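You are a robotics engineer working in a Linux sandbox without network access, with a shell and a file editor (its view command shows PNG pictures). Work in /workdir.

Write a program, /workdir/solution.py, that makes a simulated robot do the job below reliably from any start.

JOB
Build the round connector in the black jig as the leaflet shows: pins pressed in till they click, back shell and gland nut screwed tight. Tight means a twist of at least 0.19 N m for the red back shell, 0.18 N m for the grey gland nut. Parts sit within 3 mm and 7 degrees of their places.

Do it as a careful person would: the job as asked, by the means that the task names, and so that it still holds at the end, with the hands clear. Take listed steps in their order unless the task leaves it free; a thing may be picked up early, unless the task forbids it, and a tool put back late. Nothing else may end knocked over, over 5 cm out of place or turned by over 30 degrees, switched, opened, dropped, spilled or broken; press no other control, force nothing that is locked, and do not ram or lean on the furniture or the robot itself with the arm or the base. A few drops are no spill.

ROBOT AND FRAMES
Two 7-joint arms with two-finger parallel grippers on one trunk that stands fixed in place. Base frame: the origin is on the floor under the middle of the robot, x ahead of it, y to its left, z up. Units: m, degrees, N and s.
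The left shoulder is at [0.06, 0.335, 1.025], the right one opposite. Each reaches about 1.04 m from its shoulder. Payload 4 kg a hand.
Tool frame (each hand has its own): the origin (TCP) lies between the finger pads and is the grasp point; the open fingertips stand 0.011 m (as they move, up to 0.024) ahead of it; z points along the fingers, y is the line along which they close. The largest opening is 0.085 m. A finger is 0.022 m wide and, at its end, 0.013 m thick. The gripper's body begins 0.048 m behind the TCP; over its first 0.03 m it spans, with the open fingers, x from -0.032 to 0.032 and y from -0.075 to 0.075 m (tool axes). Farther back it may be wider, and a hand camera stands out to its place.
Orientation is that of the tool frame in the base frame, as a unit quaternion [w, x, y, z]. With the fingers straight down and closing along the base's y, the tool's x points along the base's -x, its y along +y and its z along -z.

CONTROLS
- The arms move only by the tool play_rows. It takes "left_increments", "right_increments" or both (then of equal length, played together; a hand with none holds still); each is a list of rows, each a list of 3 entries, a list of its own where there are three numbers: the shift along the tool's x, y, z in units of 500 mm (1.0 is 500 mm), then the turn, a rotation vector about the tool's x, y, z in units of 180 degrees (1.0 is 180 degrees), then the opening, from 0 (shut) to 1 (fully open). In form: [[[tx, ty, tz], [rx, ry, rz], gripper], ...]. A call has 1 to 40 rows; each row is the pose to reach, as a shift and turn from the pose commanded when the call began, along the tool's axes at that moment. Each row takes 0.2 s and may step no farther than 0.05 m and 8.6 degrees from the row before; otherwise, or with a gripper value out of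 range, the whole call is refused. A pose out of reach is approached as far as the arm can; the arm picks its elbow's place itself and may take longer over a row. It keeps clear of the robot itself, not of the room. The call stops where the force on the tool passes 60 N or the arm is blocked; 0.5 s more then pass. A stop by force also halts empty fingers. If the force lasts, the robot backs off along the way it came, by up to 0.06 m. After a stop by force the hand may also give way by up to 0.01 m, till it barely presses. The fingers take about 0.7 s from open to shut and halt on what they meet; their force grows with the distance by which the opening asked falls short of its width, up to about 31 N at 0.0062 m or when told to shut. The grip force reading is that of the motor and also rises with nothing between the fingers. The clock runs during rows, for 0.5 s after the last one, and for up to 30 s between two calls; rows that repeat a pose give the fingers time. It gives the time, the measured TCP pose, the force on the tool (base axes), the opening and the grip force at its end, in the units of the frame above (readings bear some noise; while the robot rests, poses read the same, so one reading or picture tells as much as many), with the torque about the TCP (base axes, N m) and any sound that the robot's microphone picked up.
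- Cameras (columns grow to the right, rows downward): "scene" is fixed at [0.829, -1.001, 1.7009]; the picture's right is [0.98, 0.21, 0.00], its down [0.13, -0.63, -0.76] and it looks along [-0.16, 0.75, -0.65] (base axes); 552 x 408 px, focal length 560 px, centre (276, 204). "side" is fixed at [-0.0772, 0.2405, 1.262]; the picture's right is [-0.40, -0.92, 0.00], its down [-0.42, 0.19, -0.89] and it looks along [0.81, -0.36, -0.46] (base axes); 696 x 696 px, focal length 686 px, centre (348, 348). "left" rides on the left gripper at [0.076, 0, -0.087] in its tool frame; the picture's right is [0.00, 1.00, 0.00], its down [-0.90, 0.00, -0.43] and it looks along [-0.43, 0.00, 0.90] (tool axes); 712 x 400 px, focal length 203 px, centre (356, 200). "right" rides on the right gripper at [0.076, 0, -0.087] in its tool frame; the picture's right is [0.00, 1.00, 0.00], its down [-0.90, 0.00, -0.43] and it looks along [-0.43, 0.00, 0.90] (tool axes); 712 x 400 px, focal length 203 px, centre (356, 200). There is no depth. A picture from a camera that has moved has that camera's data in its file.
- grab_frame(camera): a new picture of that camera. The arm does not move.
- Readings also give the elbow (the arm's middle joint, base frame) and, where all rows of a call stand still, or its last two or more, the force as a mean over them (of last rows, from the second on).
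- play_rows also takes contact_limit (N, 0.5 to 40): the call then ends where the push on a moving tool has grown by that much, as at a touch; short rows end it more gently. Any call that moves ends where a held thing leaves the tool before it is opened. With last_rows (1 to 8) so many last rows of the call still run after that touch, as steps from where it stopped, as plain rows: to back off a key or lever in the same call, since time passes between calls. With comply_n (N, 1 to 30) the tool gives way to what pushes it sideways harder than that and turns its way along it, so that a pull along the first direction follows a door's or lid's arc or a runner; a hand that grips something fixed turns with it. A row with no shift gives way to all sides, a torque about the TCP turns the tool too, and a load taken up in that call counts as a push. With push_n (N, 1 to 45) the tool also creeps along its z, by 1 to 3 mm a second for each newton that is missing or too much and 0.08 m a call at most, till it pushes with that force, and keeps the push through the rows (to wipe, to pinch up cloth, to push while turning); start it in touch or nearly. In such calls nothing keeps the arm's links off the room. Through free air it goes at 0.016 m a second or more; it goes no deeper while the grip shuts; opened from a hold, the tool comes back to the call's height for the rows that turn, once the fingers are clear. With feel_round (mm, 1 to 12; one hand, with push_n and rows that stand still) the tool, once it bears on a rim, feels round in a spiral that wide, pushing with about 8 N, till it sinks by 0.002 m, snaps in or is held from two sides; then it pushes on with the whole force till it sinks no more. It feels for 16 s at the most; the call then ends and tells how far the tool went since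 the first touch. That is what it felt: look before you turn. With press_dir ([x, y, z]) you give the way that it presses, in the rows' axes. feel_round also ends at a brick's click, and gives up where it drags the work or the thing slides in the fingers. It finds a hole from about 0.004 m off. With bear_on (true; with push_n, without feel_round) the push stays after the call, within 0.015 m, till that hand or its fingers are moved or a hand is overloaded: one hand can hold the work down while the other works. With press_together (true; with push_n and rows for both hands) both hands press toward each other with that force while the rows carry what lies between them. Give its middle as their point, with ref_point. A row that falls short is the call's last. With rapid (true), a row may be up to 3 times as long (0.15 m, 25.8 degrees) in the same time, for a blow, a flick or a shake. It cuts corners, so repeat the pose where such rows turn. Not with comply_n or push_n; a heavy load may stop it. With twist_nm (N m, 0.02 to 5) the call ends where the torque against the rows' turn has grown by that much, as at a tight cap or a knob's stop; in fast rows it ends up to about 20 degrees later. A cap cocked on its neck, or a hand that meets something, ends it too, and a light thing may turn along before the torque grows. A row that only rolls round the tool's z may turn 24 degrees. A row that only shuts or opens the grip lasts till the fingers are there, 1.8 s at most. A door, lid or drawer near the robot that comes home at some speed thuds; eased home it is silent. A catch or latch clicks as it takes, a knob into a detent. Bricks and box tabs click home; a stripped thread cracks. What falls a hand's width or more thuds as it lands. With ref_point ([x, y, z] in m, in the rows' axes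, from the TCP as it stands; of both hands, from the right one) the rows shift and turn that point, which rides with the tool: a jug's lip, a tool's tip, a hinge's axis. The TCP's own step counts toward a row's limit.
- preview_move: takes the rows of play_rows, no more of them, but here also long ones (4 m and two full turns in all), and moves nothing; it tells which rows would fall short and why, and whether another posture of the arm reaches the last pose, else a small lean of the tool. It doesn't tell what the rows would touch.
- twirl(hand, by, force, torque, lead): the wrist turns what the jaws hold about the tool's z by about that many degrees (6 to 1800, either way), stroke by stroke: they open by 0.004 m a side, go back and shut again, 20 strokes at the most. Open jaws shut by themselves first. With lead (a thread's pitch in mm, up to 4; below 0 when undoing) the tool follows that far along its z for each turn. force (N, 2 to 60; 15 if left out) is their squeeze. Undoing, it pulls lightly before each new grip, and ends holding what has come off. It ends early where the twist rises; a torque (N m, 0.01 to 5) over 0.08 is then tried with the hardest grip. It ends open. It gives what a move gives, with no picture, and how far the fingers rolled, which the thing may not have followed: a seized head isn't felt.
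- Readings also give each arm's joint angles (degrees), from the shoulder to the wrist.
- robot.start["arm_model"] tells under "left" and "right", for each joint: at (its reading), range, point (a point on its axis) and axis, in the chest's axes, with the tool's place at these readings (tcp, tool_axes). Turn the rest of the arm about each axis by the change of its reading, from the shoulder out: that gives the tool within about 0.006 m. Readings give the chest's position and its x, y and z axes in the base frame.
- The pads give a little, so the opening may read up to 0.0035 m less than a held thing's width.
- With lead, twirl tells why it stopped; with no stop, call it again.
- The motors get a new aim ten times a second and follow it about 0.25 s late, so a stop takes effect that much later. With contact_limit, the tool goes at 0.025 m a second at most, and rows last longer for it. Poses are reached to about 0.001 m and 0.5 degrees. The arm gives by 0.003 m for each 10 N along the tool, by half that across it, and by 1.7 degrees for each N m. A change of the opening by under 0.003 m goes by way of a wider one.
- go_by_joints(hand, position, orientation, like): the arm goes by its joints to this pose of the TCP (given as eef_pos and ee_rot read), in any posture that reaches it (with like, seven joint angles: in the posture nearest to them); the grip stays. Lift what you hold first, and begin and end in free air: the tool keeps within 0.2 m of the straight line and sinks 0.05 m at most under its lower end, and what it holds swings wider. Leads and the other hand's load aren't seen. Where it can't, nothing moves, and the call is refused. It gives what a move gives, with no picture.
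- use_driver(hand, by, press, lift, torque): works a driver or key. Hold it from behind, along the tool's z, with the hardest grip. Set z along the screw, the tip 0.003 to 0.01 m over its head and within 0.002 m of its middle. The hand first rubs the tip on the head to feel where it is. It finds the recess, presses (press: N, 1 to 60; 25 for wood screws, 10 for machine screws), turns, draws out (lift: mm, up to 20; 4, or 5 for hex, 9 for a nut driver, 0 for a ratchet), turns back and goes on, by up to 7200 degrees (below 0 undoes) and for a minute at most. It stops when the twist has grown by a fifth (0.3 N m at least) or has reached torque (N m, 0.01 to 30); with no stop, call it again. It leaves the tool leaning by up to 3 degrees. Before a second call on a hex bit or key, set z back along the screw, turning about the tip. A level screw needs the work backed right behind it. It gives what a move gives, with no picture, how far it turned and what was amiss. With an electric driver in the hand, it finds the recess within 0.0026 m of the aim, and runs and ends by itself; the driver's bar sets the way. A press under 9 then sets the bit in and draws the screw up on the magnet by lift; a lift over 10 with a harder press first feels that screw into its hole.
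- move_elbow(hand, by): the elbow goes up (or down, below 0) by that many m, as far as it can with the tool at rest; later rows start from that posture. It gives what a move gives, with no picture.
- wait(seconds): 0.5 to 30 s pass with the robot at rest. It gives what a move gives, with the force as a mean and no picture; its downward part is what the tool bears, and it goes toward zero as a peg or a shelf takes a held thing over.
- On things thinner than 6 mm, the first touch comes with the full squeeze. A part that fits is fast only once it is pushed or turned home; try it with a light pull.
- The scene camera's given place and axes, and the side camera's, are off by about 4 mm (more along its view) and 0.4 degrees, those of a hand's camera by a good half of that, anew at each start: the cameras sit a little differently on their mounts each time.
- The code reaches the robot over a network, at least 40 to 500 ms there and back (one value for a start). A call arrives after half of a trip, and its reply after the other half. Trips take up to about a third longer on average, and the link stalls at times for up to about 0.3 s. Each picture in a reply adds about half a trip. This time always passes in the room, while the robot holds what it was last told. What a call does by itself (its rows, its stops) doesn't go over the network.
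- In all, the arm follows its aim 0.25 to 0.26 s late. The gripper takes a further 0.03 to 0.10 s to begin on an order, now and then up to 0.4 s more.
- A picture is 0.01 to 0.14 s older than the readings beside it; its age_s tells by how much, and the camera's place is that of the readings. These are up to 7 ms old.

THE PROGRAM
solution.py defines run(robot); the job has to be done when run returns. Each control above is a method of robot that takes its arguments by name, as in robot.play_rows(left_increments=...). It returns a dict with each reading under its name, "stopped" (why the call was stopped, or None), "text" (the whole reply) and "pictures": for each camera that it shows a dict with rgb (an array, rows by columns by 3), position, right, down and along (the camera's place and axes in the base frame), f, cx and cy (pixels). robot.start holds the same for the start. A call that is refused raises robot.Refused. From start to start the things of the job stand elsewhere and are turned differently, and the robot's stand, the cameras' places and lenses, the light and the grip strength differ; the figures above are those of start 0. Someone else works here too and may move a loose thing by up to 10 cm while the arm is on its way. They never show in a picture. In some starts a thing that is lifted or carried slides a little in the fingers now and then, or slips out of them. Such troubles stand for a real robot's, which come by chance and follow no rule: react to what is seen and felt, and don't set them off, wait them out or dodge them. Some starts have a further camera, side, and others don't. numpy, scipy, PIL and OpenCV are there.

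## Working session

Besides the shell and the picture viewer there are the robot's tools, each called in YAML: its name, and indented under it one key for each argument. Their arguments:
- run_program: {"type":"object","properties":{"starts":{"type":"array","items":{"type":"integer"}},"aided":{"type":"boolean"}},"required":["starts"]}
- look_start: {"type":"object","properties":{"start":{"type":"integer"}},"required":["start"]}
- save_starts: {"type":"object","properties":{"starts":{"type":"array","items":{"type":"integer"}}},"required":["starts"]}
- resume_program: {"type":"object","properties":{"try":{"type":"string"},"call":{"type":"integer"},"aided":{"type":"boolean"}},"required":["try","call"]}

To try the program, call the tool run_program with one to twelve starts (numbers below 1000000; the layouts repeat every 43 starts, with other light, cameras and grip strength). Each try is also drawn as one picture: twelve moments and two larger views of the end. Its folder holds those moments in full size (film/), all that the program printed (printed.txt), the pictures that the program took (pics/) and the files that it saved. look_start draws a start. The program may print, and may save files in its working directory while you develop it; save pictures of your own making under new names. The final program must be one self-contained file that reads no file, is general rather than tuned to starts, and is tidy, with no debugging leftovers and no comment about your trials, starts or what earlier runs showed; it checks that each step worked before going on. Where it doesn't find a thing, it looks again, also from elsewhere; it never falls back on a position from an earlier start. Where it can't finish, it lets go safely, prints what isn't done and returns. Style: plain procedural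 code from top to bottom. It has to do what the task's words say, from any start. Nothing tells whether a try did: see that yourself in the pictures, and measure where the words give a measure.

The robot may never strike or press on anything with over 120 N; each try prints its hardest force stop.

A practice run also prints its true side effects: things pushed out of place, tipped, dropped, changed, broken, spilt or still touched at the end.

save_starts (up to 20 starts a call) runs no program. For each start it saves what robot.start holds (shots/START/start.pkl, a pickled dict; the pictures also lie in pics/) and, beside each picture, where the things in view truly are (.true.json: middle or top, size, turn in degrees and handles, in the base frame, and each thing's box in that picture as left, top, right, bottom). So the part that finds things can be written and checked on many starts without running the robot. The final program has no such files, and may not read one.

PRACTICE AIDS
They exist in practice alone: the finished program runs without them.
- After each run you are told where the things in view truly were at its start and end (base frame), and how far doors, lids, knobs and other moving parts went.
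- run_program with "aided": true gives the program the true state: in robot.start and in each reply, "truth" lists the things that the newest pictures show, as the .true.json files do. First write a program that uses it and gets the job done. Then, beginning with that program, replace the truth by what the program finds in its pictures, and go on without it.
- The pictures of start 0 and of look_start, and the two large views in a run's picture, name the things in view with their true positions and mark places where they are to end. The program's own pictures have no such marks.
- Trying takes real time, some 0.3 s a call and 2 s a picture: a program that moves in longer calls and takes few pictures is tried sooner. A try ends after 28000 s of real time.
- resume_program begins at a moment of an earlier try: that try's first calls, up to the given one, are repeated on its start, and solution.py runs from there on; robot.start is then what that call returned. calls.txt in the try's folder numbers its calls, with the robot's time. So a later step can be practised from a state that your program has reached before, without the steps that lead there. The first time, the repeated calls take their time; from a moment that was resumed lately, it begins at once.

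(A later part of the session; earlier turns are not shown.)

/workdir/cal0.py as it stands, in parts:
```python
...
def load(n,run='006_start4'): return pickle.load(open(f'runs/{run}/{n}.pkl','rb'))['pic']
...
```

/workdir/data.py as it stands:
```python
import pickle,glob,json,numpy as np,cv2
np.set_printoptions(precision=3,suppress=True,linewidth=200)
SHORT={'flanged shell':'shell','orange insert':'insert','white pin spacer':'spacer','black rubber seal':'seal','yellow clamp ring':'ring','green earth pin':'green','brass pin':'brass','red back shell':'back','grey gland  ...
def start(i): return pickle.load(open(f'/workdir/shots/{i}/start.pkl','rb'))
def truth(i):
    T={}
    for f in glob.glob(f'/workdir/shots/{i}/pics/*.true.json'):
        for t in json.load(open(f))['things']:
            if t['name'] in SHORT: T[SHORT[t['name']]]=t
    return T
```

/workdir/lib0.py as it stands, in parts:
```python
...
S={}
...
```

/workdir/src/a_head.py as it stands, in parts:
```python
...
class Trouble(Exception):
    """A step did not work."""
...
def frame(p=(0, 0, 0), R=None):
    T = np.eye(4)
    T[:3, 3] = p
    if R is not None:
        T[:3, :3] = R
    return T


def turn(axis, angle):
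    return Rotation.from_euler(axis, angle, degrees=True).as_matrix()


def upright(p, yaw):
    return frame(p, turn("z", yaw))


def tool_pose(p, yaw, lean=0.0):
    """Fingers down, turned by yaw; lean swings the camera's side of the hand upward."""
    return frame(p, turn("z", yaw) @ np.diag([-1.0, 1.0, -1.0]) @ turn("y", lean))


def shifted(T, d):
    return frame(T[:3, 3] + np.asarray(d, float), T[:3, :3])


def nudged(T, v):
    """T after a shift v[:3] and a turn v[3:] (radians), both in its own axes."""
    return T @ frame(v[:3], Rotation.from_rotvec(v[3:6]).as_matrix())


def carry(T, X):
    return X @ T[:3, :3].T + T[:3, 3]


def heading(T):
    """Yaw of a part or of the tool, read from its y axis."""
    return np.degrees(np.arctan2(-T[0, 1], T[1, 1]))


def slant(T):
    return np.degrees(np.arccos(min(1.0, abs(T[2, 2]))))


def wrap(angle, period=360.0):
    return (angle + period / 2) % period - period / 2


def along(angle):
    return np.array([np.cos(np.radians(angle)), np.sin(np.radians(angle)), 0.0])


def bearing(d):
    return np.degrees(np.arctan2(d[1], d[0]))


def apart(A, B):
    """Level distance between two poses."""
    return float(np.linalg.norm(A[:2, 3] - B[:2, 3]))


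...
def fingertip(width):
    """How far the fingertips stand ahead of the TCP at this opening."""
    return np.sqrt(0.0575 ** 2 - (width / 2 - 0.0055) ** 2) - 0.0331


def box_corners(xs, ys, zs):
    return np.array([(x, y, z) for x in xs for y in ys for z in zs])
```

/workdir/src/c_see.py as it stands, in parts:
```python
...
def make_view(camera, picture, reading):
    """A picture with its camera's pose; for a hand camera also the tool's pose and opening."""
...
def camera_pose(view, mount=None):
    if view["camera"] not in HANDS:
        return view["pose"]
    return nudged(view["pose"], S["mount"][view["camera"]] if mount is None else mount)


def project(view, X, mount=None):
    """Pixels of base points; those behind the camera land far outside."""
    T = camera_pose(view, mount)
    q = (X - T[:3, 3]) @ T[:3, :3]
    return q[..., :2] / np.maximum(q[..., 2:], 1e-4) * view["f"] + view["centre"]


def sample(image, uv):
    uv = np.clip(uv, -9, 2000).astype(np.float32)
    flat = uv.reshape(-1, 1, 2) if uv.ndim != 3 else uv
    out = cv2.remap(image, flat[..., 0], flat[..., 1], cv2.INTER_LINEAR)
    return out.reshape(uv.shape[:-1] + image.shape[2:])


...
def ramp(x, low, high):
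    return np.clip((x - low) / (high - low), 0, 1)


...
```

```bash
cd /workdir; cat > src/b_parts.py <<'EOF'

# ---------------------------------------------------------------- the parts

# Colour steps, seen going from outside an edge to inside it; ANY takes a step of any kind.
LIGHT, RED, WARM, GREEN, ANY = np.array([(.3, .5, .2), (1, 0, 0), (.7, 0, -.7), (-.7, .7, 0), (0, 0, 0)])
HOLES = [0.0145 * along(90 + 72 * k) for k in range(5)]  # the first takes the earth pin


def edge(points, tangents, step):
    return np.column_stack([points, tangents, np.tile(step, (len(points), 1))])


def arc(r, z, step, centre=(0, 0), start=0, end=360, n=32):
    angles = start + (np.arange(n) + 0.5) / n * (end - start)
    points = [(centre[0], centre[1], z) + r * along(a) for a in angles]
    return edge(points, [along(a + 90) for a in angles], step)


def line(p, q, step, n=14):
    p, d = np.array(p, float), np.subtract(q, p)
    return edge(p + np.outer((np.arange(n) + 0.5) / n, d), np.tile(d / np.linalg.norm(d), (n, 1)), step)


def polygon(corners, z, step, gap, spacing=0.004):
    """The sides of a level polygon, leaving a gap at each corner."""
    corners = np.array([(x, y, z) for x, y in corners])
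    sides = []
    for p, q in zip(corners, np.roll(corners, -1, axis=0)):
        length = np.linalg.norm(q - p)
        trim = (q - p) * gap / length
        sides.append(line(p + trim, q - trim, step, max(6, int(length / spacing))))
    return np.vstack(sides)


# The edges that a hand camera sees on each kind of thing.
EDGES = {
    "jig": [polygon([(.046, -.046), (.046, .046), (-.046, .046), (-.046, -.046)], .030, -LIGHT, .007),
            arc(.0045, .031, WARM, (-.035, -.035))],
    "shell": [polygon([(.0298, -.0298), (.0298, .0298), (-.0298, .0298), (-.0298, -.018), (-.018, -.0298)],
                      .026, ANY, .002),
              arc(.002, .026, WARM, (-.0214, -.0214), n=16), arc(.023, .0378, -LIGHT, start=-55, end=235),
              arc(.025, .0378, ANY)]
             + [arc(.002, .026, -LIGHT, (x * .0242, y * .0242), n=10) for x, y in ((1, 1), (1, -1), (-1, 1))],
    "insert": [arc(.0226, .026, RED, start=-55, end=235), line((-.01, -.019, .026), (.01, -.019, .026), RED, 8),
               arc(.00715, .026, GREEN, HOLES[0], n=20), arc(.00415, .0255, -RED, HOLES[0], n=14)]
              + [arc(.0033, .0255, -RED, hole, n=14) for hole in HOLES[1:]],
    "earth": [arc(.0055, .066, GREEN, n=20), arc(.0027, .066, -LIGHT, n=12)],
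    "brass": [arc(.005, .063, WARM, n=20), arc(.0027, .063, -RED, n=12)],
    "spacer": [arc(.0225, .012, LIGHT)] + [arc(.0062, .012, -LIGHT, hole, n=16) for hole in HOLES],
    "back": [arc(.0296, .050, WARM), arc(.0114, .0753, -RED), arc(.015, .0753, RED)],
    "seal": [arc(.011, .022, -LIGHT), arc(.011, 0, -LIGHT)],
    "ring": [arc(.0149, .0115, WARM), arc(.0112, .0115, -WARM), arc(.0149, 0, WARM)],
    "nut": [arc(.0206, .019, WARM), arc(.008, .0265, -LIGHT), arc(.0206, 0, ANY)],
}
EDGES = {kind: np.vstack(edges) for kind, edges in EDGES.items()}

# Each kind as a stack of cylinders: radius, bottom, top, and the step at its sides if they show.
BODIES = {
    "jig": [(.046, 0, .030, None)],
    "shell": [(.025, 0, .0378, None), (.030, .020, .026, None)],
    "insert": [(.019, 0, .0255, None)],
    "earth": [(.004, 0, .046, GREEN), (.0055, .046, .066, GREEN)],
    "brass": [(.003, 0, .043, WARM), (.005, .043, .063, WARM)],
    "spacer": [(.0225, 0, .012, None)],
    "back": [(.0296, 0, .050, WARM), (.015, .050, .0753, None)],
    "seal": [(.011, 0, .022, -LIGHT)],
    "ring": [(.0149, 0, .0115, None)],
    "nut": [(.0206, 0, .019, WARM), (.015, .019, .026, None)],
}

# The turn after which a thing looks the same again; round things are left out.
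PERIOD = {"jig": 360, "shell": 360, "insert": 360, "spacer": 72}


def kind_of(name):
    return name.split()[0]
EOF
cat > src/d_fit.py <<'EOF'

# ---------------------------------------------------------------- measuring things by their edges

def hidden_by(kind, pose, eye, X):
    """Which of these base points that thing hides from the eye."""
    inverse = np.linalg.inv(pose)
    p, e = carry(inverse, X), carry(inverse, eye)
    d = e - p
    rise = np.where(np.abs(d[:, 2]) < 1e-6, 1e-6, d[:, 2])
    nearest = -(p[:, :2] * d[:, :2]).sum(1) / ((d[:, :2] ** 2).sum(1) + 1e-12)
    hidden = np.zeros(len(X), bool)
    for r, bottom, top, _ in BODIES[kind]:
        first, last = np.clip(np.sort([(bottom + 2e-4 - p[:, 2]) / rise, (top - 2e-4 - p[:, 2]) / rise], axis=0), 0, 1)
        closest = p + np.clip(nearest, first, last)[:, None] * d
        hidden |= (last > first) & (np.hypot(closest[:, 0], closest[:, 1]) < r - 1e-4)
    return hidden


def outline(kind, pose, view, covers=()):
    """The edges of a thing at this pose that the view shows, in the thing's frame."""
    eye = camera_pose(view)[:3, 3]
    local = carry(np.linalg.inv(pose), eye)
    rows = [EDGES[kind]]
    for r, bottom, top, step in BODIES[kind]:
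        distance = np.hypot(local[0], local[1])
        if step is not None and distance > 1.5 * r:
            for side in (1, -1):
                at = r * along(bearing(local) + side * np.degrees(np.arccos(r / distance)))
                ends = (at + (bottom + 0.002) * UP, at + (top - 0.002) * UP)
                rows.append(line(*ends[::side], step, 10))
    rows = np.vstack(rows)
    X = carry(pose, rows[:, :3])
    shown = ~hidden_by(kind, pose, eye, X)
    for other, where in covers:
        shown &= ~hidden_by(other, where, eye, X)
    uv = project(view, X)
    for offset in ((2, 2), (2, -2), (-2, 2), (-2, -2)):
        shown &= sample(view["clear"], uv + offset) > 0.99
    return rows[shown]


def normals(view, pose, rows):
    """Pixels of edge points, and the directions in which the edges' insides lie."""
    uv = project(view, carry(pose, rows[:, :3]))
    t = project(view, carry(pose, rows[:, :3] + 1e-4 * rows[:, 3:6])) - uv
    return uv, t[:, ::-1] * (1, -1) / (np.linalg.norm(t, axis=1, keepdims=True) + 1e-12)


def step_strength(slope, rows):
    """How well colour slopes (..., points, 3) fit the steps that these edge points expect."""
    steps = rows[:, 6:9]
    return np.where(steps.any(1), (slope * steps).sum(-1), 0.6 * np.linalg.norm(slope, axis=-1))


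def trace(view, pose, rows, reach):
    """Seek each edge across its line: where it is found, its direction, its weight and its offset."""
    uv, n = normals(view, pose, rows)
    s = np.arange(-reach - 2, reach + 2.01, 0.25)
    sideways = n[:, ::-1] * (0.8, -0.8)
    profile = sum(sample(view["rgb"], uv + k * sideways + s[:, None, None] * n) for k in (-1, 0, 1)) / 3
    g = step_strength(4 * gaussian_filter1d(profile, 2.4, axis=0, order=1), rows)
    peak = (g[1:-1] > g[2:]) & (g[1:-1] >= g[:-2]) & (np.abs(s[1:-1, None]) <= reach)
    score = np.where(peak, g[1:-1] * np.exp(-0.5 * (s[1:-1, None] / reach) ** 2), 0)
    k, i = score.argmax(0) + 1, np.arange(len(rows))
    before, top, after = g[k - 1, i], g[k, i], g[k + 1, i]
    found = score.max(0) > 2
    offset = found * (s[k] + 0.125 * (before - after) / np.minimum(before - 2 * top + after, -1e-6))
    return uv + n * offset[:, None], n, found * np.minimum(1, top / 8), offset


def match(kind, pose, views, covers=()):
    """The share of a thing's edges that lie where this pose puts them."""
    good, count = 0.0, 0
    for view in views:
        rows = outline(kind, pose, view, covers)
        if len(rows):
            _, _, weight, offset = trace(view, pose, rows, 2.0)
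            good += (weight * np.exp(-0.5 * (offset / 0.7) ** 2)).sum()
        count += max(len(rows), 0.3 * len(EDGES[kind]))
    return good / count


def fit(kind, guess, views, spread, pivot=None, covers=(), start=None, mount=False, reaches=(4, 3, 2, 1.5, 1.5)):
    """The pose near guess whose edges fit the views best, and how well they fit.

    spread tells how far it may shift (m) and turn (degrees) in the axes of pivot.
    With mount, the place of the views' camera on its hand is fitted too.
    """
    pivot = guess if pivot is None else pivot
    inside = np.linalg.inv(pivot) @ guess
    hand = views[0]["camera"]
    scale = np.r_[spread[:3], np.radians(spread[3:]), [0.003] * 3, np.radians([0.4] * 3)]
    count = 12 if mount else 6
    v = np.zeros(12)
    if start is not None:
        offset = np.linalg.inv(pivot) @ start @ np.linalg.inv(inside)
        v[:6] = np.r_[offset[:3, 3], Rotation.from_matrix(offset[:3, :3]).as_rotvec()] / scale[:6]

    def place(v):
        return nudged(pivot, v[:6] * scale[:6]) @ inside

    def misses(v, seen):
        pose, seat = place(v), v[6:] * scale[6:] if mount else None
        return np.concatenate([((project(view, carry(pose, X), seat) - uv) * n).sum(1) for view, X, uv, n, _ in seen])

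    for reach in reaches:
        shown = [(view, outline(kind, place(v), view, covers)) for view in views]
        seen = [(view, rows[:, :3]) + trace(view, place(v), rows, reach)[:3] for view, rows in shown if len(rows)]
        if not seen:
            return guess, 0.0
        weight = np.concatenate([entry[4] for entry in seen])
        for repeat in range(4):
            miss = misses(v, seen)
            J = np.column_stack([(misses(v + 0.01 * e, seen) - miss) / 0.01 for e in np.eye(12)[:count]])
            w = weight / (1 + (miss / max(0.4, reach / (2 + repeat))) ** 2)
            v[:count] -= np.linalg.solve(J.T @ (J * w[:, None]) + np.eye(count), J.T @ (w * miss) + v[:count])
        if mount:
            S["mount"][hand] = v[6:] * scale[6:]
    return place(v), match(kind, place(v), views, covers)


def scan(kind, poses, shifts, view, covers=()):
    """For each pose the shift at which the picture's slopes fit its edges best, best first."""
    if "slopes" not in view:
        view["slopes"] = [cv2.Sobel(cv2.GaussianBlur(view["rgb"], (0, 0), 1.0), -1, 1 - k, k) / 8 for k in (0, 1)]
    found = []
    for pose in poses:
        rows = outline(kind, pose, view, covers)
        if len(rows):
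            n = normals(view, pose, rows)[1]
            uv = project(view, carry(pose, rows[:, :3]) + shifts[:, None])
            slope = sample(view["slopes"][0], uv) * n[:, :1] + sample(view["slopes"][1], uv) * n[:, 1:]
            score = np.tanh(step_strength(slope, rows) / 10).mean(1)
            found.append((score.max(), shifted(pose, shifts[score.argmax()])))
    return [pose for _, pose in sorted(found, key=lambda entry: -entry[0])]


STANDING = (0.01, 0.01, 1e-5, 0.01, 0.01, 10)
PERCHED = (0.005, 0.005, 0.005, 3, 3, 10)


def measure(kind, guess, views, span=0.006, any_yaw=False, spread=STANDING, covers=()):
    """The pose of an upright thing that stands within span of guess, and how well it fits."""
    steps = np.arange(-span, span + 1e-6, 0.001)
    yaws = np.arange(0, PERIOD.get(kind, 1), 4) if any_yaw else [0]
    starts = []
    for pose in scan(kind, [guess @ upright((0, 0, 0), yaw) for yaw in yaws], box_corners(steps, steps, [0]),
                     views[-1], covers):
        if len(starts) < 5 and all(abs(wrap(heading(pose) - heading(other))) > 30 for other in starts):
            starts.append(pose)
    if kind not in PERIOD:
        spread = spread[:5] + (0.01,)
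    fits = [fit(kind, pose, views, spread, covers=covers) for pose in starts]
    return max(fits, key=lambda entry: entry[1], default=(guess, 0.0))
EOF
cat > off.py <<'EOF'
import pickle,glob,time,sys
for f in sorted(glob.glob('/workdir/src/[a-h]_*.py')): exec(compile(open(f).read(),f,'exec'))
np.set_printoptions(precision=2,suppress=True,linewidth=200)
def reset():
    S.update(offsets={h:[] for h in HANDS},mount={h:np.zeros(6) for h in HANDS},bench=0.74)
def pk(n,run='006_start4',cam='right'):
    d=pickle.load(open(f'/workdir/runs/{run}/{n}.pkl','rb')); return make_view(cam,d['pic'],d['r'])
def ps(T): return f"({T[0,3]*1e3:.2f} {T[1,3]*1e3:.2f} {T[2,3]*1e3:.2f} yaw {heading(T):.1f} tilt {slant(T):.1f})"
def draw(view,kind,pose,covers=(),size=400,dots=True,pad=0.65):
    rows=outline(kind,pose,view,covers); uv=project(view,carry(pose,rows[:,:3]))
    al=project(view,carry(pose,np.vstack([EDGES[kind][:,:3],[[0,0,0]]])))
    c=(al.min(0)+al.max(0))/2; h=(al.max(0)-al.min(0)).max()*pad; z=size/2/h
    im=cv2.warpAffine(view['rgb'][:,:,::-1].astype(np.uint8).copy(),np.array([[z,0,size/2-z*c[0]],[0,z,size/2-z*c[1]]]),(size,size),flags=cv2.INTER_CUBIC)
    if dots:
        for p in (uv-c)*z+size/2: cv2.circle(im,(int(p[0]*8),int(p[1]*8)),8,(255,0,255),-1,cv2.LINE_AA,3)
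    return im
def sheet(ims,n=5,out='/workdir/tmp/a.png'):
    ims=list(ims)
    while len(ims)%n: ims.append(ims[0]*0)
    cv2.imwrite(out,np.vstack([np.hstack(ims[i:i+n]) for i in range(0,len(ims),n)]))
EOF
cat > t.py <<'EOF'
from off import *
reset()
J=[pk(f'jig{k}') for k in range(10)]
J=[pk(f'jig{k}') for k in range(10)]
for ks in [(0,1,2,3,7,9,5),(0,1,2,3),(0,1,2,8),(0,2,8,9),(0,3,8),(1,3,8,7),range(10)]:
    S['mount']['right']=np.zeros(6); t=time.time()
    V=[J[k] for k in ks]
    p,q=measure('jig',upright((.612,-.102,.745),-43),V[:1],span=0.008,spread=(.01,.01,.02,.01,.01,10))
    p2,q2=fit('jig',p,V,(.01,.01,.02,.01,.01,10),mount=True,reaches=(8,6,4,3,2,1.5,1.5))
    print(ks,ps(p),round(q,2),ps(p2),round(q2,2),S['mount']['right']*1000,round(time.time()-t,1))
O=[draw(J[k],'jig',p2) for k in (0,3,8)]
S['bench']=p2[2,3]
for n,kind,g in [('flanged_shell','shell',(700.5,-60.5)),('orange_insert','insert',(459,-75)),('white_spacer','spacer',(517,-167)),('yellow_ring','ring',(612,-212)),('red_shell','back',(774,-322)),('grey_nut','nut',(786,-143)),('green_pin','earth',(500,56))]:
    for k in range(4):
        v=pk(f'{n}_{k}'); t=time.time()
        p,q=measure(kind,upright((g[0]/1e3+.003,g[1]/1e3-.003,S['bench']+(.004 if kind=='earth' else 0)),0),[v],any_yaw=True)
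        p3,q3=fit(kind,p,[v],PERCHED)
        print(kind,k,ps(p),round(q,2),'free',ps(p3),round(q3,2),round(time.time()-t,1))
        if k in(1,2): O.append(draw(v,kind,p))
sheet(O,6)
EOF
python t.py
```

```text
(0, 1, 2, 3, 7, 9, 5) (608.27 -98.63 741.57 yaw -45.0 tilt 0.0) 0.98 (608.21 -98.81 739.89 yaw -44.9 tilt 0.0) 0.97 [ 0.7  -0.27  1.65  3.47 -4.72 -2.89] 0.4
(0, 1, 2, 3) (608.27 -98.63 741.57 yaw -45.0 tilt 0.0) 0.98 (608.20 -98.82 741.80 yaw -45.0 tilt 0.0) 0.98 [ 0.51  0.67  0.04  4.49 -4.12 -1.5 ] 0.3
(0, 1, 2, 8) (608.27 -98.63 741.57 yaw -45.0 tilt 0.0) 0.98 (608.21 -98.81 739.16 yaw -44.8 tilt 0.0) 0.98 [ 0.19 -0.82  2.18  1.72 -0.36 -3.87] 0.3
(0, 2, 8, 9) (608.27 -98.63 741.57 yaw -45.0 tilt 0.0) 0.98 (608.20 -98.77 739.27 yaw -44.8 tilt 0.0) 0.98 [ 0.67 -0.57  2.2   3.37 -3.57 -5.27] 0.2
(0, 3, 8) (608.27 -98.63 741.57 yaw -45.0 tilt 0.0) 0.98 (608.18 -98.90 739.19 yaw -44.9 tilt 0.0) 0.98 [-0.25 -0.77  2.27  2.57  0.4  -1.18] 0.2
(1, 3, 8, 7) (608.35 -98.83 741.45 yaw -45.0 tilt 0.0) 0.99 (608.08 -98.91 739.42 yaw -44.8 tilt 0.0) 0.98 [-0.04 -0.76  1.96  1.51 -0.31 -2.76] 0.2
range(0, 10) (608.27 -98.63 741.57 yaw -45.0 tilt 0.0) 0.98 (608.19 -98.81 739.64 yaw -44.9 tilt 0.0) 0.94 [ 0.5  -0.33  1.81  3.43 -3.84 -2.46] 0.6
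shell 0 (700.12 -60.47 739.64 yaw 9.0 tilt 0.0) 0.88 free (700.23 -60.42 739.23 yaw 8.9 tilt 0.3) 0.91 1.4
shell 1 (700.20 -60.56 739.64 yaw 8.9 tilt 0.0) 0.91 free (700.34 -60.53 739.59 yaw 8.9 tilt 0.3) 0.91 1.6
shell 2 (699.97 -60.48 739.64 yaw 9.0 tilt 0.0) 0.7 free (700.14 -60.68 739.47 yaw 9.0 tilt 0.4) 0.69 0.8
shell 3 (700.47 -60.52 739.64 yaw 9.2 tilt 0.0) 0.72 free (700.77 -60.76 739.38 yaw 9.2 tilt 0.4) 0.74 0.6
insert 0 (459.91 -73.63 739.64 yaw 150.6 tilt 0.0) 0.87 free (459.58 -73.62 739.89 yaw 150.6 tilt 0.8) 0.9 0.8
insert 1 (459.69 -73.54 739.64 yaw 150.7 tilt 0.0) 0.86 free (459.28 -73.64 739.69 yaw 150.7 tilt 1.0) 0.87 0.9
insert 2 (459.70 -73.91 739.64 yaw 150.7 tilt 0.0) 0.87 free (459.73 -74.32 739.49 yaw 150.4 tilt 0.8) 0.87 0.8
insert 3 (459.94 -73.64 739.64 yaw 151.0 tilt 0.0) 0.83 free (460.05 -74.02 739.07 yaw 150.8 tilt 0.6) 0.83 0.7
spacer 0 (517.04 -166.81 739.64 yaw 53.3 tilt 0.0) 0.91 free (517.04 -166.74 739.64 yaw 53.3 tilt 0.4) 0.91 0.2
spacer 1 (516.72 -166.50 739.64 yaw -18.8 tilt 0.0) 0.92 free (516.74 -166.40 739.47 yaw -18.8 tilt 0.6) 0.92 0.2
spacer 2 (517.04 -166.76 739.64 yaw 53.2 tilt 0.0) 0.93 free (517.09 -166.76 739.62 yaw 53.3 tilt 0.3) 0.93 0.2
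spacer 3 (516.94 -166.62 739.64 yaw 53.3 tilt 0.0) 0.94 free (516.98 -166.65 739.53 yaw 53.3 tilt 0.0) 0.94 0.2
ring 0 (612.46 -211.71 739.64 yaw -0.0 tilt 0.0) 0.96 free (612.51 -211.64 738.89 yaw 0.0 tilt 0.3) 0.97 0.1
ring 1 (612.48 -211.80 739.64 yaw -0.0 tilt 0.0) 0.96 free (612.54 -211.76 738.91 yaw 0.0 tilt 0.2) 0.98 0.1
ring 2 (612.52 -211.68 739.64 yaw -0.0 tilt 0.0) 0.9 free (613.15 -212.15 738.56 yaw -0.0 tilt 1.1) 0.91 0.1
ring 3 (612.63 -211.81 739.64 yaw 0.0 tilt 0.0) 0.88 free (613.32 -212.27 738.37 yaw 0.0 tilt 1.5) 0.9 0.1
back 0 (774.45 -322.51 739.64 yaw 0.0 tilt 0.0) 0.95 free (774.50 -322.23 739.44 yaw -0.0 tilt 0.2) 0.97 0.1
back 1 (774.45 -322.73 739.64 yaw 0.0 tilt 0.0) 0.98 free (774.55 -322.49 739.66 yaw 0.0 tilt 0.2) 0.98 0.1
back 2 (774.76 -322.51 739.64 yaw -0.0 tilt 0.0) 0.79 free (774.60 -322.38 739.32 yaw -0.0 tilt 0.3) 0.8 0.1
back 3 (774.72 -322.56 739.64 yaw 0.0 tilt 0.0) 0.7 free (775.22 -322.93 739.28 yaw 1.4 tilt 0.5) 0.73 0.1
nut 0 (785.63 -143.38 739.64 yaw 0.0 tilt 0.0) 0.87 free (785.90 -143.26 739.67 yaw 0.0 tilt 0.8) 0.88 0.1
nut 1 (785.77 -143.42 739.64 yaw -0.0 tilt 0.0) 0.89 free (785.80 -142.98 739.63 yaw 0.0 tilt 1.2) 0.9 0.1
nut 2 (785.82 -143.39 739.64 yaw -0.0 tilt 0.0) 0.77 free (785.79 -143.22 740.09 yaw -0.0 tilt 0.4) 0.78 0.1
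nut 3 (785.93 -143.45 739.64 yaw -0.0 tilt 0.0) 0.82 free (786.10 -143.26 740.29 yaw -0.0 tilt 0.7) 0.83 0.1
earth 0 (499.86 55.66 743.64 yaw 0.0 tilt 0.0) 0.73 free (499.87 55.68 742.40 yaw 0.0 tilt 0.0) 0.75 0.1
earth 1 (499.89 55.78 743.64 yaw 0.0 tilt 0.0) 0.76 free (499.92 55.76 742.52 yaw 0.0 tilt 0.0) 0.78 0.1
earth 2 (499.56 55.95 743.64 yaw 0.0 tilt 0.0) 0.49 free (500.52 55.33 741.45 yaw 0.0 tilt 0.4) 0.52 0.1
earth 3 (499.82 55.88 743.64 yaw 0.0 tilt 0.0) 0.45 free (500.76 55.39 742.22 yaw 0.0 tilt 0.3) 0.47 0.1
```

```bash
cd /workdir; cat > src/e_move.py <<'EOF'

# ---------------------------------------------------------------- the robot's controls

def ask(control, **arguments):
    reply = getattr(S["robot"], control)(**arguments)
    if "left_eef_pos" in reply:
        S["now"] = reply
    return reply


def tool(hand):
    w, x, y, z = S["now"][hand + "_ee_rot"]
    return frame(S["now"][hand + "_eef_pos"], Rotation.from_quat([x, y, z, w]).as_matrix())


def snap(camera):
    return make_view(camera, ask("grab_frame", camera=camera)["pictures"][camera], S["now"])


def offset(A, B):
    """The shift (m) and the turn (degrees) that lead from A to B, in A's axes."""
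    D = np.linalg.inv(A) @ B
    return D[:3, 3], Rotation.from_matrix(D[:3, :3]).as_rotvec(degrees=True)


def between(A, B, stride):
    shift, rotation = offset(A, B)
    n = int(max(np.linalg.norm(shift) / stride, np.linalg.norm(rotation) / 8.4)) + 1
    return [nudged(A, np.r_[shift, np.radians(rotation)] * k / n) for k in range(1, n + 1)]


def glide(hand, poses, stride=0.048, rest=0, **options):
    """Lead the tool straight from pose to pose. Returns why it stopped, or None."""
    while poses:
        here = tool(hand)
        poses = [T for A, B in zip([here] + poses, poses) for T in between(A, B, stride)]
        moves = [offset(here, T) for T in poses]
        n = 1
        while n < min(len(moves), 40 - rest) and np.linalg.norm(moves[n][1] - moves[n - 1][1]) < 8.5:
            n += 1
        poses = poses[n:]
        rows = [[(shift / 0.5).tolist(), (rotation / 180).tolist(), S["opening"][hand] / FULL_OPENING]
                for shift, rotation in moves[:n]]
        rows += rows[-1:] * (0 if poses else rest)
        stopped = ask("play_rows", **{hand + "_increments": rows}, **options)["stopped"]
        if stopped:
            return stopped
    return None


def stay(hand, count, **options):
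    row = [[0, 0, 0], [0, 0, 0], S["opening"][hand] / FULL_OPENING]
    return ask("play_rows", **{hand + "_increments": [row] * count}, **options)


def set_opening(hand, width):
    """Open or shut the fingers; returns the opening that they reach."""
    S["opening"][hand] = float(np.clip(width, 0, FULL_OPENING))
    return stay(hand, 2)[hand + "_width"]


def settle(hand, T, within=0.0004, point=(0, 0, 0)):
    """Correct the tool's pose until this point of it is where T puts it."""
    for _ in range(4):
        here = tool(hand)
        miss = np.linalg.norm(carry(here, np.array(point)) - carry(T, np.array(point)))
        if miss < within and np.linalg.norm(offset(here, T)[1]) < 1000 * within:
            break
        glide(hand, [T], stride=0.02, rest=1)


# ---------------------------------------------------------------- reach and room

WRIST = 0.3095  # from the TCP back to the middle of the wrist
NEAREST, FARTHEST = 0.262, 0.730  # of the wrist from the shoulder
SIDE = {"left": 1, "right": -1}
BLOCKS = {"jig": [(.046, .046, .031), (.068, .010, .006)], "shell": [(.030, .030, .026)], "rack": [(.085, .022, .050)]}


def shoulder(hand):
    return np.array(S["now"]["chest position"]) + (0.06, 0.335 * SIDE[hand], 0)


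def arm_line(hand, T):
    return T[:3, 3] - WRIST * T[:3, 2] - shoulder(hand)


def wrist_roll(hand, T):
    """About how far the wrist's last joint is from the middle of its range."""
    return wrap(heading(T) - bearing(arm_line(hand, T)) - 168 * SIDE[hand])


def strain(hand, T):
    """0 for an easy pose, more near the arm's limits, infinite beyond them."""
    length, roll = np.linalg.norm(arm_line(hand, T)), abs(wrist_roll(hand, T))
    if not NEAREST < length < FARTHEST or roll > 150:
        return np.inf
    return ramp(length, 0.69, FARTHEST) ** 2 + ramp(length, 0.33, NEAREST) ** 2 + ramp(roll, 100, 150) ** 2


def within_reach(hand, T):
    """T moved level toward or away from the shoulder as far as the arm needs."""
    d = arm_line(hand, T)
    length = np.clip(np.linalg.norm(d), NEAREST, FARTHEST)
    return shifted(T, along(bearing(d)) * (np.sqrt(max(length ** 2 - d[2] ** 2, 0)) - np.hypot(d[0], d[1])))


def hand_balls(hand, T, width):
    """Balls (x, y, z, radius) that fill the hand and the forearm."""
    tip, y = fingertip(width), width / 2
    balls = [(0, 0, -0.11, 0.042), (0.082, 0, -0.096, 0.021), (0.057, -0.015, -0.151, 0.03), (0.057, 0.04, -0.151, 0.03)]
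    balls += [(0, 0, -z, 0.048) for z in (0.16, 0.21, 0.26, WRIST)]
    for s in (1, -1):
        balls += [(x, s * (y + 0.007), tip - z, 0.008) for x in (-0.004, 0.004) for z in (0.007, 0.018, 0.030)]
        balls += [(0, s * (y + 0.017), tip - 0.052, 0.019), (0, s * 0.054, -0.075, 0.021), (0, s * 0.02, -0.068, 0.022)]
    balls = np.array(balls)
    balls[:, :3] = carry(T, balls[:, :3])
    d = arm_line(hand, T)
    forearm = [np.r_[shoulder(hand) + d * (1 - back / np.linalg.norm(d)), 0.05] for back in (0.08, 0.16)]
    return np.vstack([balls, forearm])


def part_balls(name, pose):
    """Balls that fill a part."""
    balls = []
    for r, bottom, top, _ in BODIES[kind_of(name)]:
        r = 0.04 if name == "shell" and bottom else r
        size = min(r, (top - bottom) / 2, 0.008)
        for z in (bottom + size, top - size):
            balls += [np.r_[(r - size) * along(a) + z * UP, size + 0.001] for a in range(0, 360, 45)]
    balls = np.array(balls)
    balls[:, :3] = carry(pose, balls[:, :3])
    return balls


def room(balls, skip=()):
    """The least gap between these balls and the things on the bench."""
    gaps = []
    for name, pose in S["things"].items():
        if name in skip:
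            continue
        x, y, z = carry(np.linalg.inv(pose), balls[:, :3]).T
        if name == "leaflet":
            gaps += [np.max([np.abs(x) - 0.212, 0.5 * z - 0.866 * (y + 0.098), z - 0.266], axis=0), 0.16 - y]
        outside = [(np.abs(x) - a, np.abs(y) - b, z - h) for a, b, h in BLOCKS.get(name, ())]
        outside += [(np.hypot(x, y) - r, bottom - z, z - top) for r, bottom, top, _ in BODIES.get(kind_of(name), ())]
        gaps += [np.linalg.norm(np.maximum(d, 0), axis=0) + np.minimum(np.max(d, axis=0), 0) for d in outside]
    return float((np.min(gaps, axis=0) - balls[:, 3]).min()) if gaps else 1.0


def room_at(hand, T):
    """The least gap round the hand and what it holds, with the tool at T."""
    balls, skip = hand_balls(hand, T, max(S["opening"][hand], S["now"][hand + "_width"])), ()
    if S["held"]:
        balls, skip = np.vstack([balls, part_balls(S["held"]["name"], T @ S["held"]["pose"])]), (S["held"]["name"],)
    return min(room(balls, skip), (balls[:, 2] - balls[:, 3]).min() - S["bench"])


def crossing(hand, A, B, bow):
    """Poses from A, the tool's pose, to B; the wrist rolls by way of the middle of its range."""
    joint = -SIDE[hand] * S["now"][hand + "_joint angles"][6]
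    turned = (wrist_roll(hand, B) - joint - wrap(wrist_roll(hand, A) - joint)
              + bearing(arm_line(hand, B)) - bearing(arm_line(hand, A)))
    shift = B[:3, 3] - A[:3, 3]
    tilt = Rotation.from_matrix(A[:3, :3].T @ turn("z", -turned) @ B[:3, :3]).as_rotvec()
    n = int(max((np.linalg.norm(shift) + np.linalg.norm(bow)) / 0.044,
                np.hypot(turned, np.degrees(np.linalg.norm(tilt))) / 7.8)) + 1
    return [within_reach(hand, frame(A[:3, 3] + t * shift + np.sin(np.pi * t) * bow,
                                     turn("z", t * turned) @ A[:3, :3] @ Rotation.from_rotvec(t * tilt).as_matrix()))
            for t in np.linspace(0, 1, n + 1)]


def route(hand, goal):
    """A way up, across and down to goal that keeps clear of everything known."""
    here = tool(hand)
    far = apart(here, goal) > 0.03 or np.linalg.norm(offset(here, goal)[1]) > 20
    wanted = 0.02 if far else min(0.01, room_at(hand, here), room_at(hand, goal)) - 0.001
    forward = S["things"]["leaflet"][:3, :3] @ (0, -1, 0) if "leaflet" in S["things"] else np.zeros(3)
    best = (-np.inf, None)
    for rise in (0, 0.01, 0.02, 0.035, 0.05, 0.07, 0.09, 0.12, 0.16, 0.22):
        for bow in (0, 0.06):
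            z = max(here[2, 3], goal[2, 3]) + rise
            ends = [shifted(T, min(z - T[2, 3], 0.1 + rise) * UP) for T in (here, goal)]
            way = crossing(hand, *ends, bow * forward)
            gap = min(room_at(hand, T) for T in way)
            if gap >= wanted:
                return way + [goal]
            if gap > best[0] + 0.002:
                best = (gap, way + [goal])
    if best[0] < 0:
        raise Trouble("there is no free way for the hand")
    return best[1]


def travel(hand, goal, rest=2):
    """Go to goal through free air."""
    stopped = glide(hand, route(hand, goal), rest=rest)
    if not stopped and not close_to(tool(hand), goal, 0.006, 3):
        stopped = glide(hand, route(hand, goal), rest=rest)
    if stopped:
        raise Trouble("the arm was stopped on its way: " + stopped)
    if not close_to(tool(hand), goal, 0.008, 4):
        raise Trouble("the arm does not reach")


def close_to(A, B, distance, angle):
    shift, rotation = offset(A, B)
    return np.linalg.norm(shift) < distance and np.linalg.norm(rotation) < angle


def park(hand):
    """Take the hand up and aside."""
    at = shoulder(hand) + 0.33 * along(50 * SIDE[hand]) + 0.03 * UP
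    if np.linalg.norm(tool(hand)[:3, 3] - at) > 0.03:
        roll = np.clip(wrist_roll(hand, tool(hand)), -120, 120)
        travel(hand, tool_pose(at, (50 + 168) * SIDE[hand] + roll), rest=0)


def other(hand):
    return HANDS[hand == "left"]


def use(hand):
    """Make way for this hand."""
    if S["busy"] != hand:
        park(other(hand))
        S["busy"] = hand
EOF
python - <<'EOF'
from data import *
import numpy as np
for i in range(0,40,4):
    s=start(i); print(i,s['chest position'],s['left_eef_pos'],s['right_eef_pos'],list(s['pictures']))
print([k for k in s])
EOF
```

```text
0 [-0.0, 0.0002, 1.0248] [0.4314, 0.1586, 1.0833] [0.4242, -0.1775, 1.0955] ['scene', 'right', 'left', 'side']
4 [0.0001, 0.0, 1.0248] [0.4224, 0.1813, 1.0686] [0.4934, -0.2269, 0.9853] ['scene', 'right', 'left', 'side']
8 [-0.0, 0.0, 1.0249] [0.4539, -0.0743, 1.0726] [0.4312, -0.4552, 1.0773] ['scene', 'right', 'left', 'side']
12 [-0.0, -0.0, 1.0248] [0.455, 0.2968, 1.0559] [0.4305, -0.1615, 1.0939] ['scene', 'right', 'left', 'side']
16 [-0.0001, 0.0, 1.0248] [0.4947, 0.2254, 1.0386] [0.5017, -0.2089, 0.992] ['scene', 'right', 'left', 'side']
20 [-0.0, -0.0001, 1.0249] [0.4451, 0.1158, 1.055] [0.4721, -0.2697, 1.0186] ['scene', 'right', 'left', 'side']
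24 [0.0002, 0.0, 1.025] [0.5284, 0.3374, 1.0091] [0.4581, -0.5898, 1.053] ['scene', 'right', 'left', 'side']
28 [-0.0, 0.0, 1.0248] [0.4894, 0.2365, 1.0353] [0.5076, -0.1938, 0.9901] ['scene', 'right', 'left', 'side']
32 [0.0001, -0.0, 1.0248] [0.5295, 0.1229, 1.0082] [0.4627, -0.2854, 1.017] ['scene', 'right', 'left', 'side']
36 [0.0, 0.0, 1.0247] [0.4468, 0.3098, 1.0516] [0.5359, -0.091, 0.9991] ['scene', 'right', 'left', 'side']
['stopped', 'text', 'time_s', 'left_eef_pos', 'left_ee_rot', 'left_contact_force', 'left_wrist_torque', 'left_width', 'left_grasp_force', 'left_joint angles', 'left_elbow', 'right_eef_pos', 'right_ee_rot', 'right_contact_force', 'right_wrist_torque', 'right_width', 'right_grasp_force', 'right_joint angles', 'right_elbow', 'chest position', 'chest axes', 'pictures', 'arm_model']
```

```bash
cd /workdir; tail -n 48 runs/007_start4/printed.txt | cut -c1-420; tail -n 12 runs/007_start4/calls.txt | cut -c1-250
```

```text
  wait [ 0.   -0.1  -0.5   0.08  0.31  0.1 ]
  fix [ 0.4  -0.2   0.3  -0.04 -0.16  0.  ]
  wait [ 0.2  -0.6   0.   -0.04 -0.16  0.  ]
STOP play_rows stopped in row 1 (right hand): the force on the tool changed by as much as was asked; the commanded pose now lies on the row's line, as far along as the tool got
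1.0 0.0853 [0.6813, -0.3095, 0.7509] [0.0, -0.3, 0.8] 56.3
    [0.6813, -0.3095, 0.7509] [-0.5, -0.2, 2.4] 0.0853
   back [-0.5   0.7   0.3  -0.04  0.11 -0.23]
STOP play_rows stopped in row 1 (right hand): the force on the tool changed by as much as was asked; the commanded pose now lies on the row's line, as far along as the tool got
0.7 0.059 [0.6798, -0.3105, 0.759] [1.0, -0.3, 1.2] 63.3
    [0.6798, -0.3106, 0.7591] [0.4, 0.0, -0.5] 0.059
   back [ 1.8   0.4  -0.8   0.    0.   -0.23]
STOP play_rows stopped in row 1 (right hand): the force on the tool changed by as much as was asked; the commanded pose now lies on the row's line, as far along as the tool got
0.5 0.0422 [0.6799, -0.3104, 0.7622] [-0.6, 0.0, 1.1] 70.1
    [0.68, -0.3103, 0.7622] [-0.9, -0.3, 0.3] 0.0422
   back [ 0.3   0.9  -0.4   0.06  0.15 -0.23]
STOP play_rows stopped in row 1 (right hand): the force on the tool changed by as much as was asked; the commanded pose now lies on the row's line, as far along as the tool got
0.3 0.025 [0.6793, -0.3106, 0.7639] [-0.1, -0.3, 1.3] 76.8
    [0.6795, -0.3106, 0.7639] [0.4, 0.1, 0.4] 0.025
   back [ 0.9  -0.5   0.7   0.13 -0.32  0.18]
STOP play_rows stopped in row 1 (right hand): the force on the tool changed by as much as was asked; the commanded pose now lies on the row's line, as far along as the tool got
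0.12 0.0101 [0.6801, -0.3102, 0.7644] [-0.6, -0.6, 0.3] 83.5
    [0.6802, -0.3101, 0.7644] [-0.1, 0.5, -0.6] 0.0101
   back [-0.4  -0.3  -1.3   0.13 -0.32  0.03]
STOP play_rows stopped in row 1 (right hand): the force on the tool changed by as much as was asked; the commanded pose now lies on the row's line, as far along as the tool got
0 0.0 [0.6805, -0.31, 0.764] [0.3, -0.4, 0.9] 90.3
    [0.6797, -0.3101, 0.7641] [0.0, -0.7, -0.4] 0.0
   back [0.2  1.3  0.   0.06 0.15 0.03]
time_s: 91.7
left_eef_pos: [0.4224, 0.1813, 1.0686]
left_ee_rot: [0.0, 0.0, 1.0, 0.0]
left_contact_force: [-0.1, -0.5, 0.7]
left_mean force: [-0.01, -0.21, -0.03]
left_wrist_torque: [0.03, 0.01, -0.03]
left_width: 0.0854
left_grasp_force: 0.1
left_joint angles: [-7.7, 15.0, -39.0, 88.4, 9.5, 79.9, 148.0]
left_elbow: [0.1627, 0.3518, 1.4302]
right_eef_pos: [0.6797, -0.3101, 0.7641]
right_ee_rot: [-0.001, 0.924, 0.383, -0.001]
right_contact_force: [0.0, -0.7, -0.4]
right_mean force: [-0.19, -0.32, -0.05]
right_wrist_torque: [-0.01, -0.02, -0.01]
right_width: 0.0
right_grasp_force: 22.8
right_joint angles: [-1.4, 58.6, -6.8, 64.8, 6.9, 57.0, 39.2]
right_elbow: [0.4177, -0.3463, 1.2466]
chest position: [0.0001, 0.0, 1.0248]
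chest axes: [[1.0, 0.0, 0.0], [0.0, 1.0, 0.0], [0.0, 0.0, 1.0]]
55 82.0 s play_rows
56 83.5 s play_rows
57 84.9 s wait
58 86.2 s play_rows
59 86.6 s grab_frame
60 88.7 s play_rows
61 90.3 s play_rows
62 91.7 s wait
63 93.0 s play_rows
64 93.3 s grab_frame
65 93.9 s grab_frame
66 94.6 s grab_frame
```

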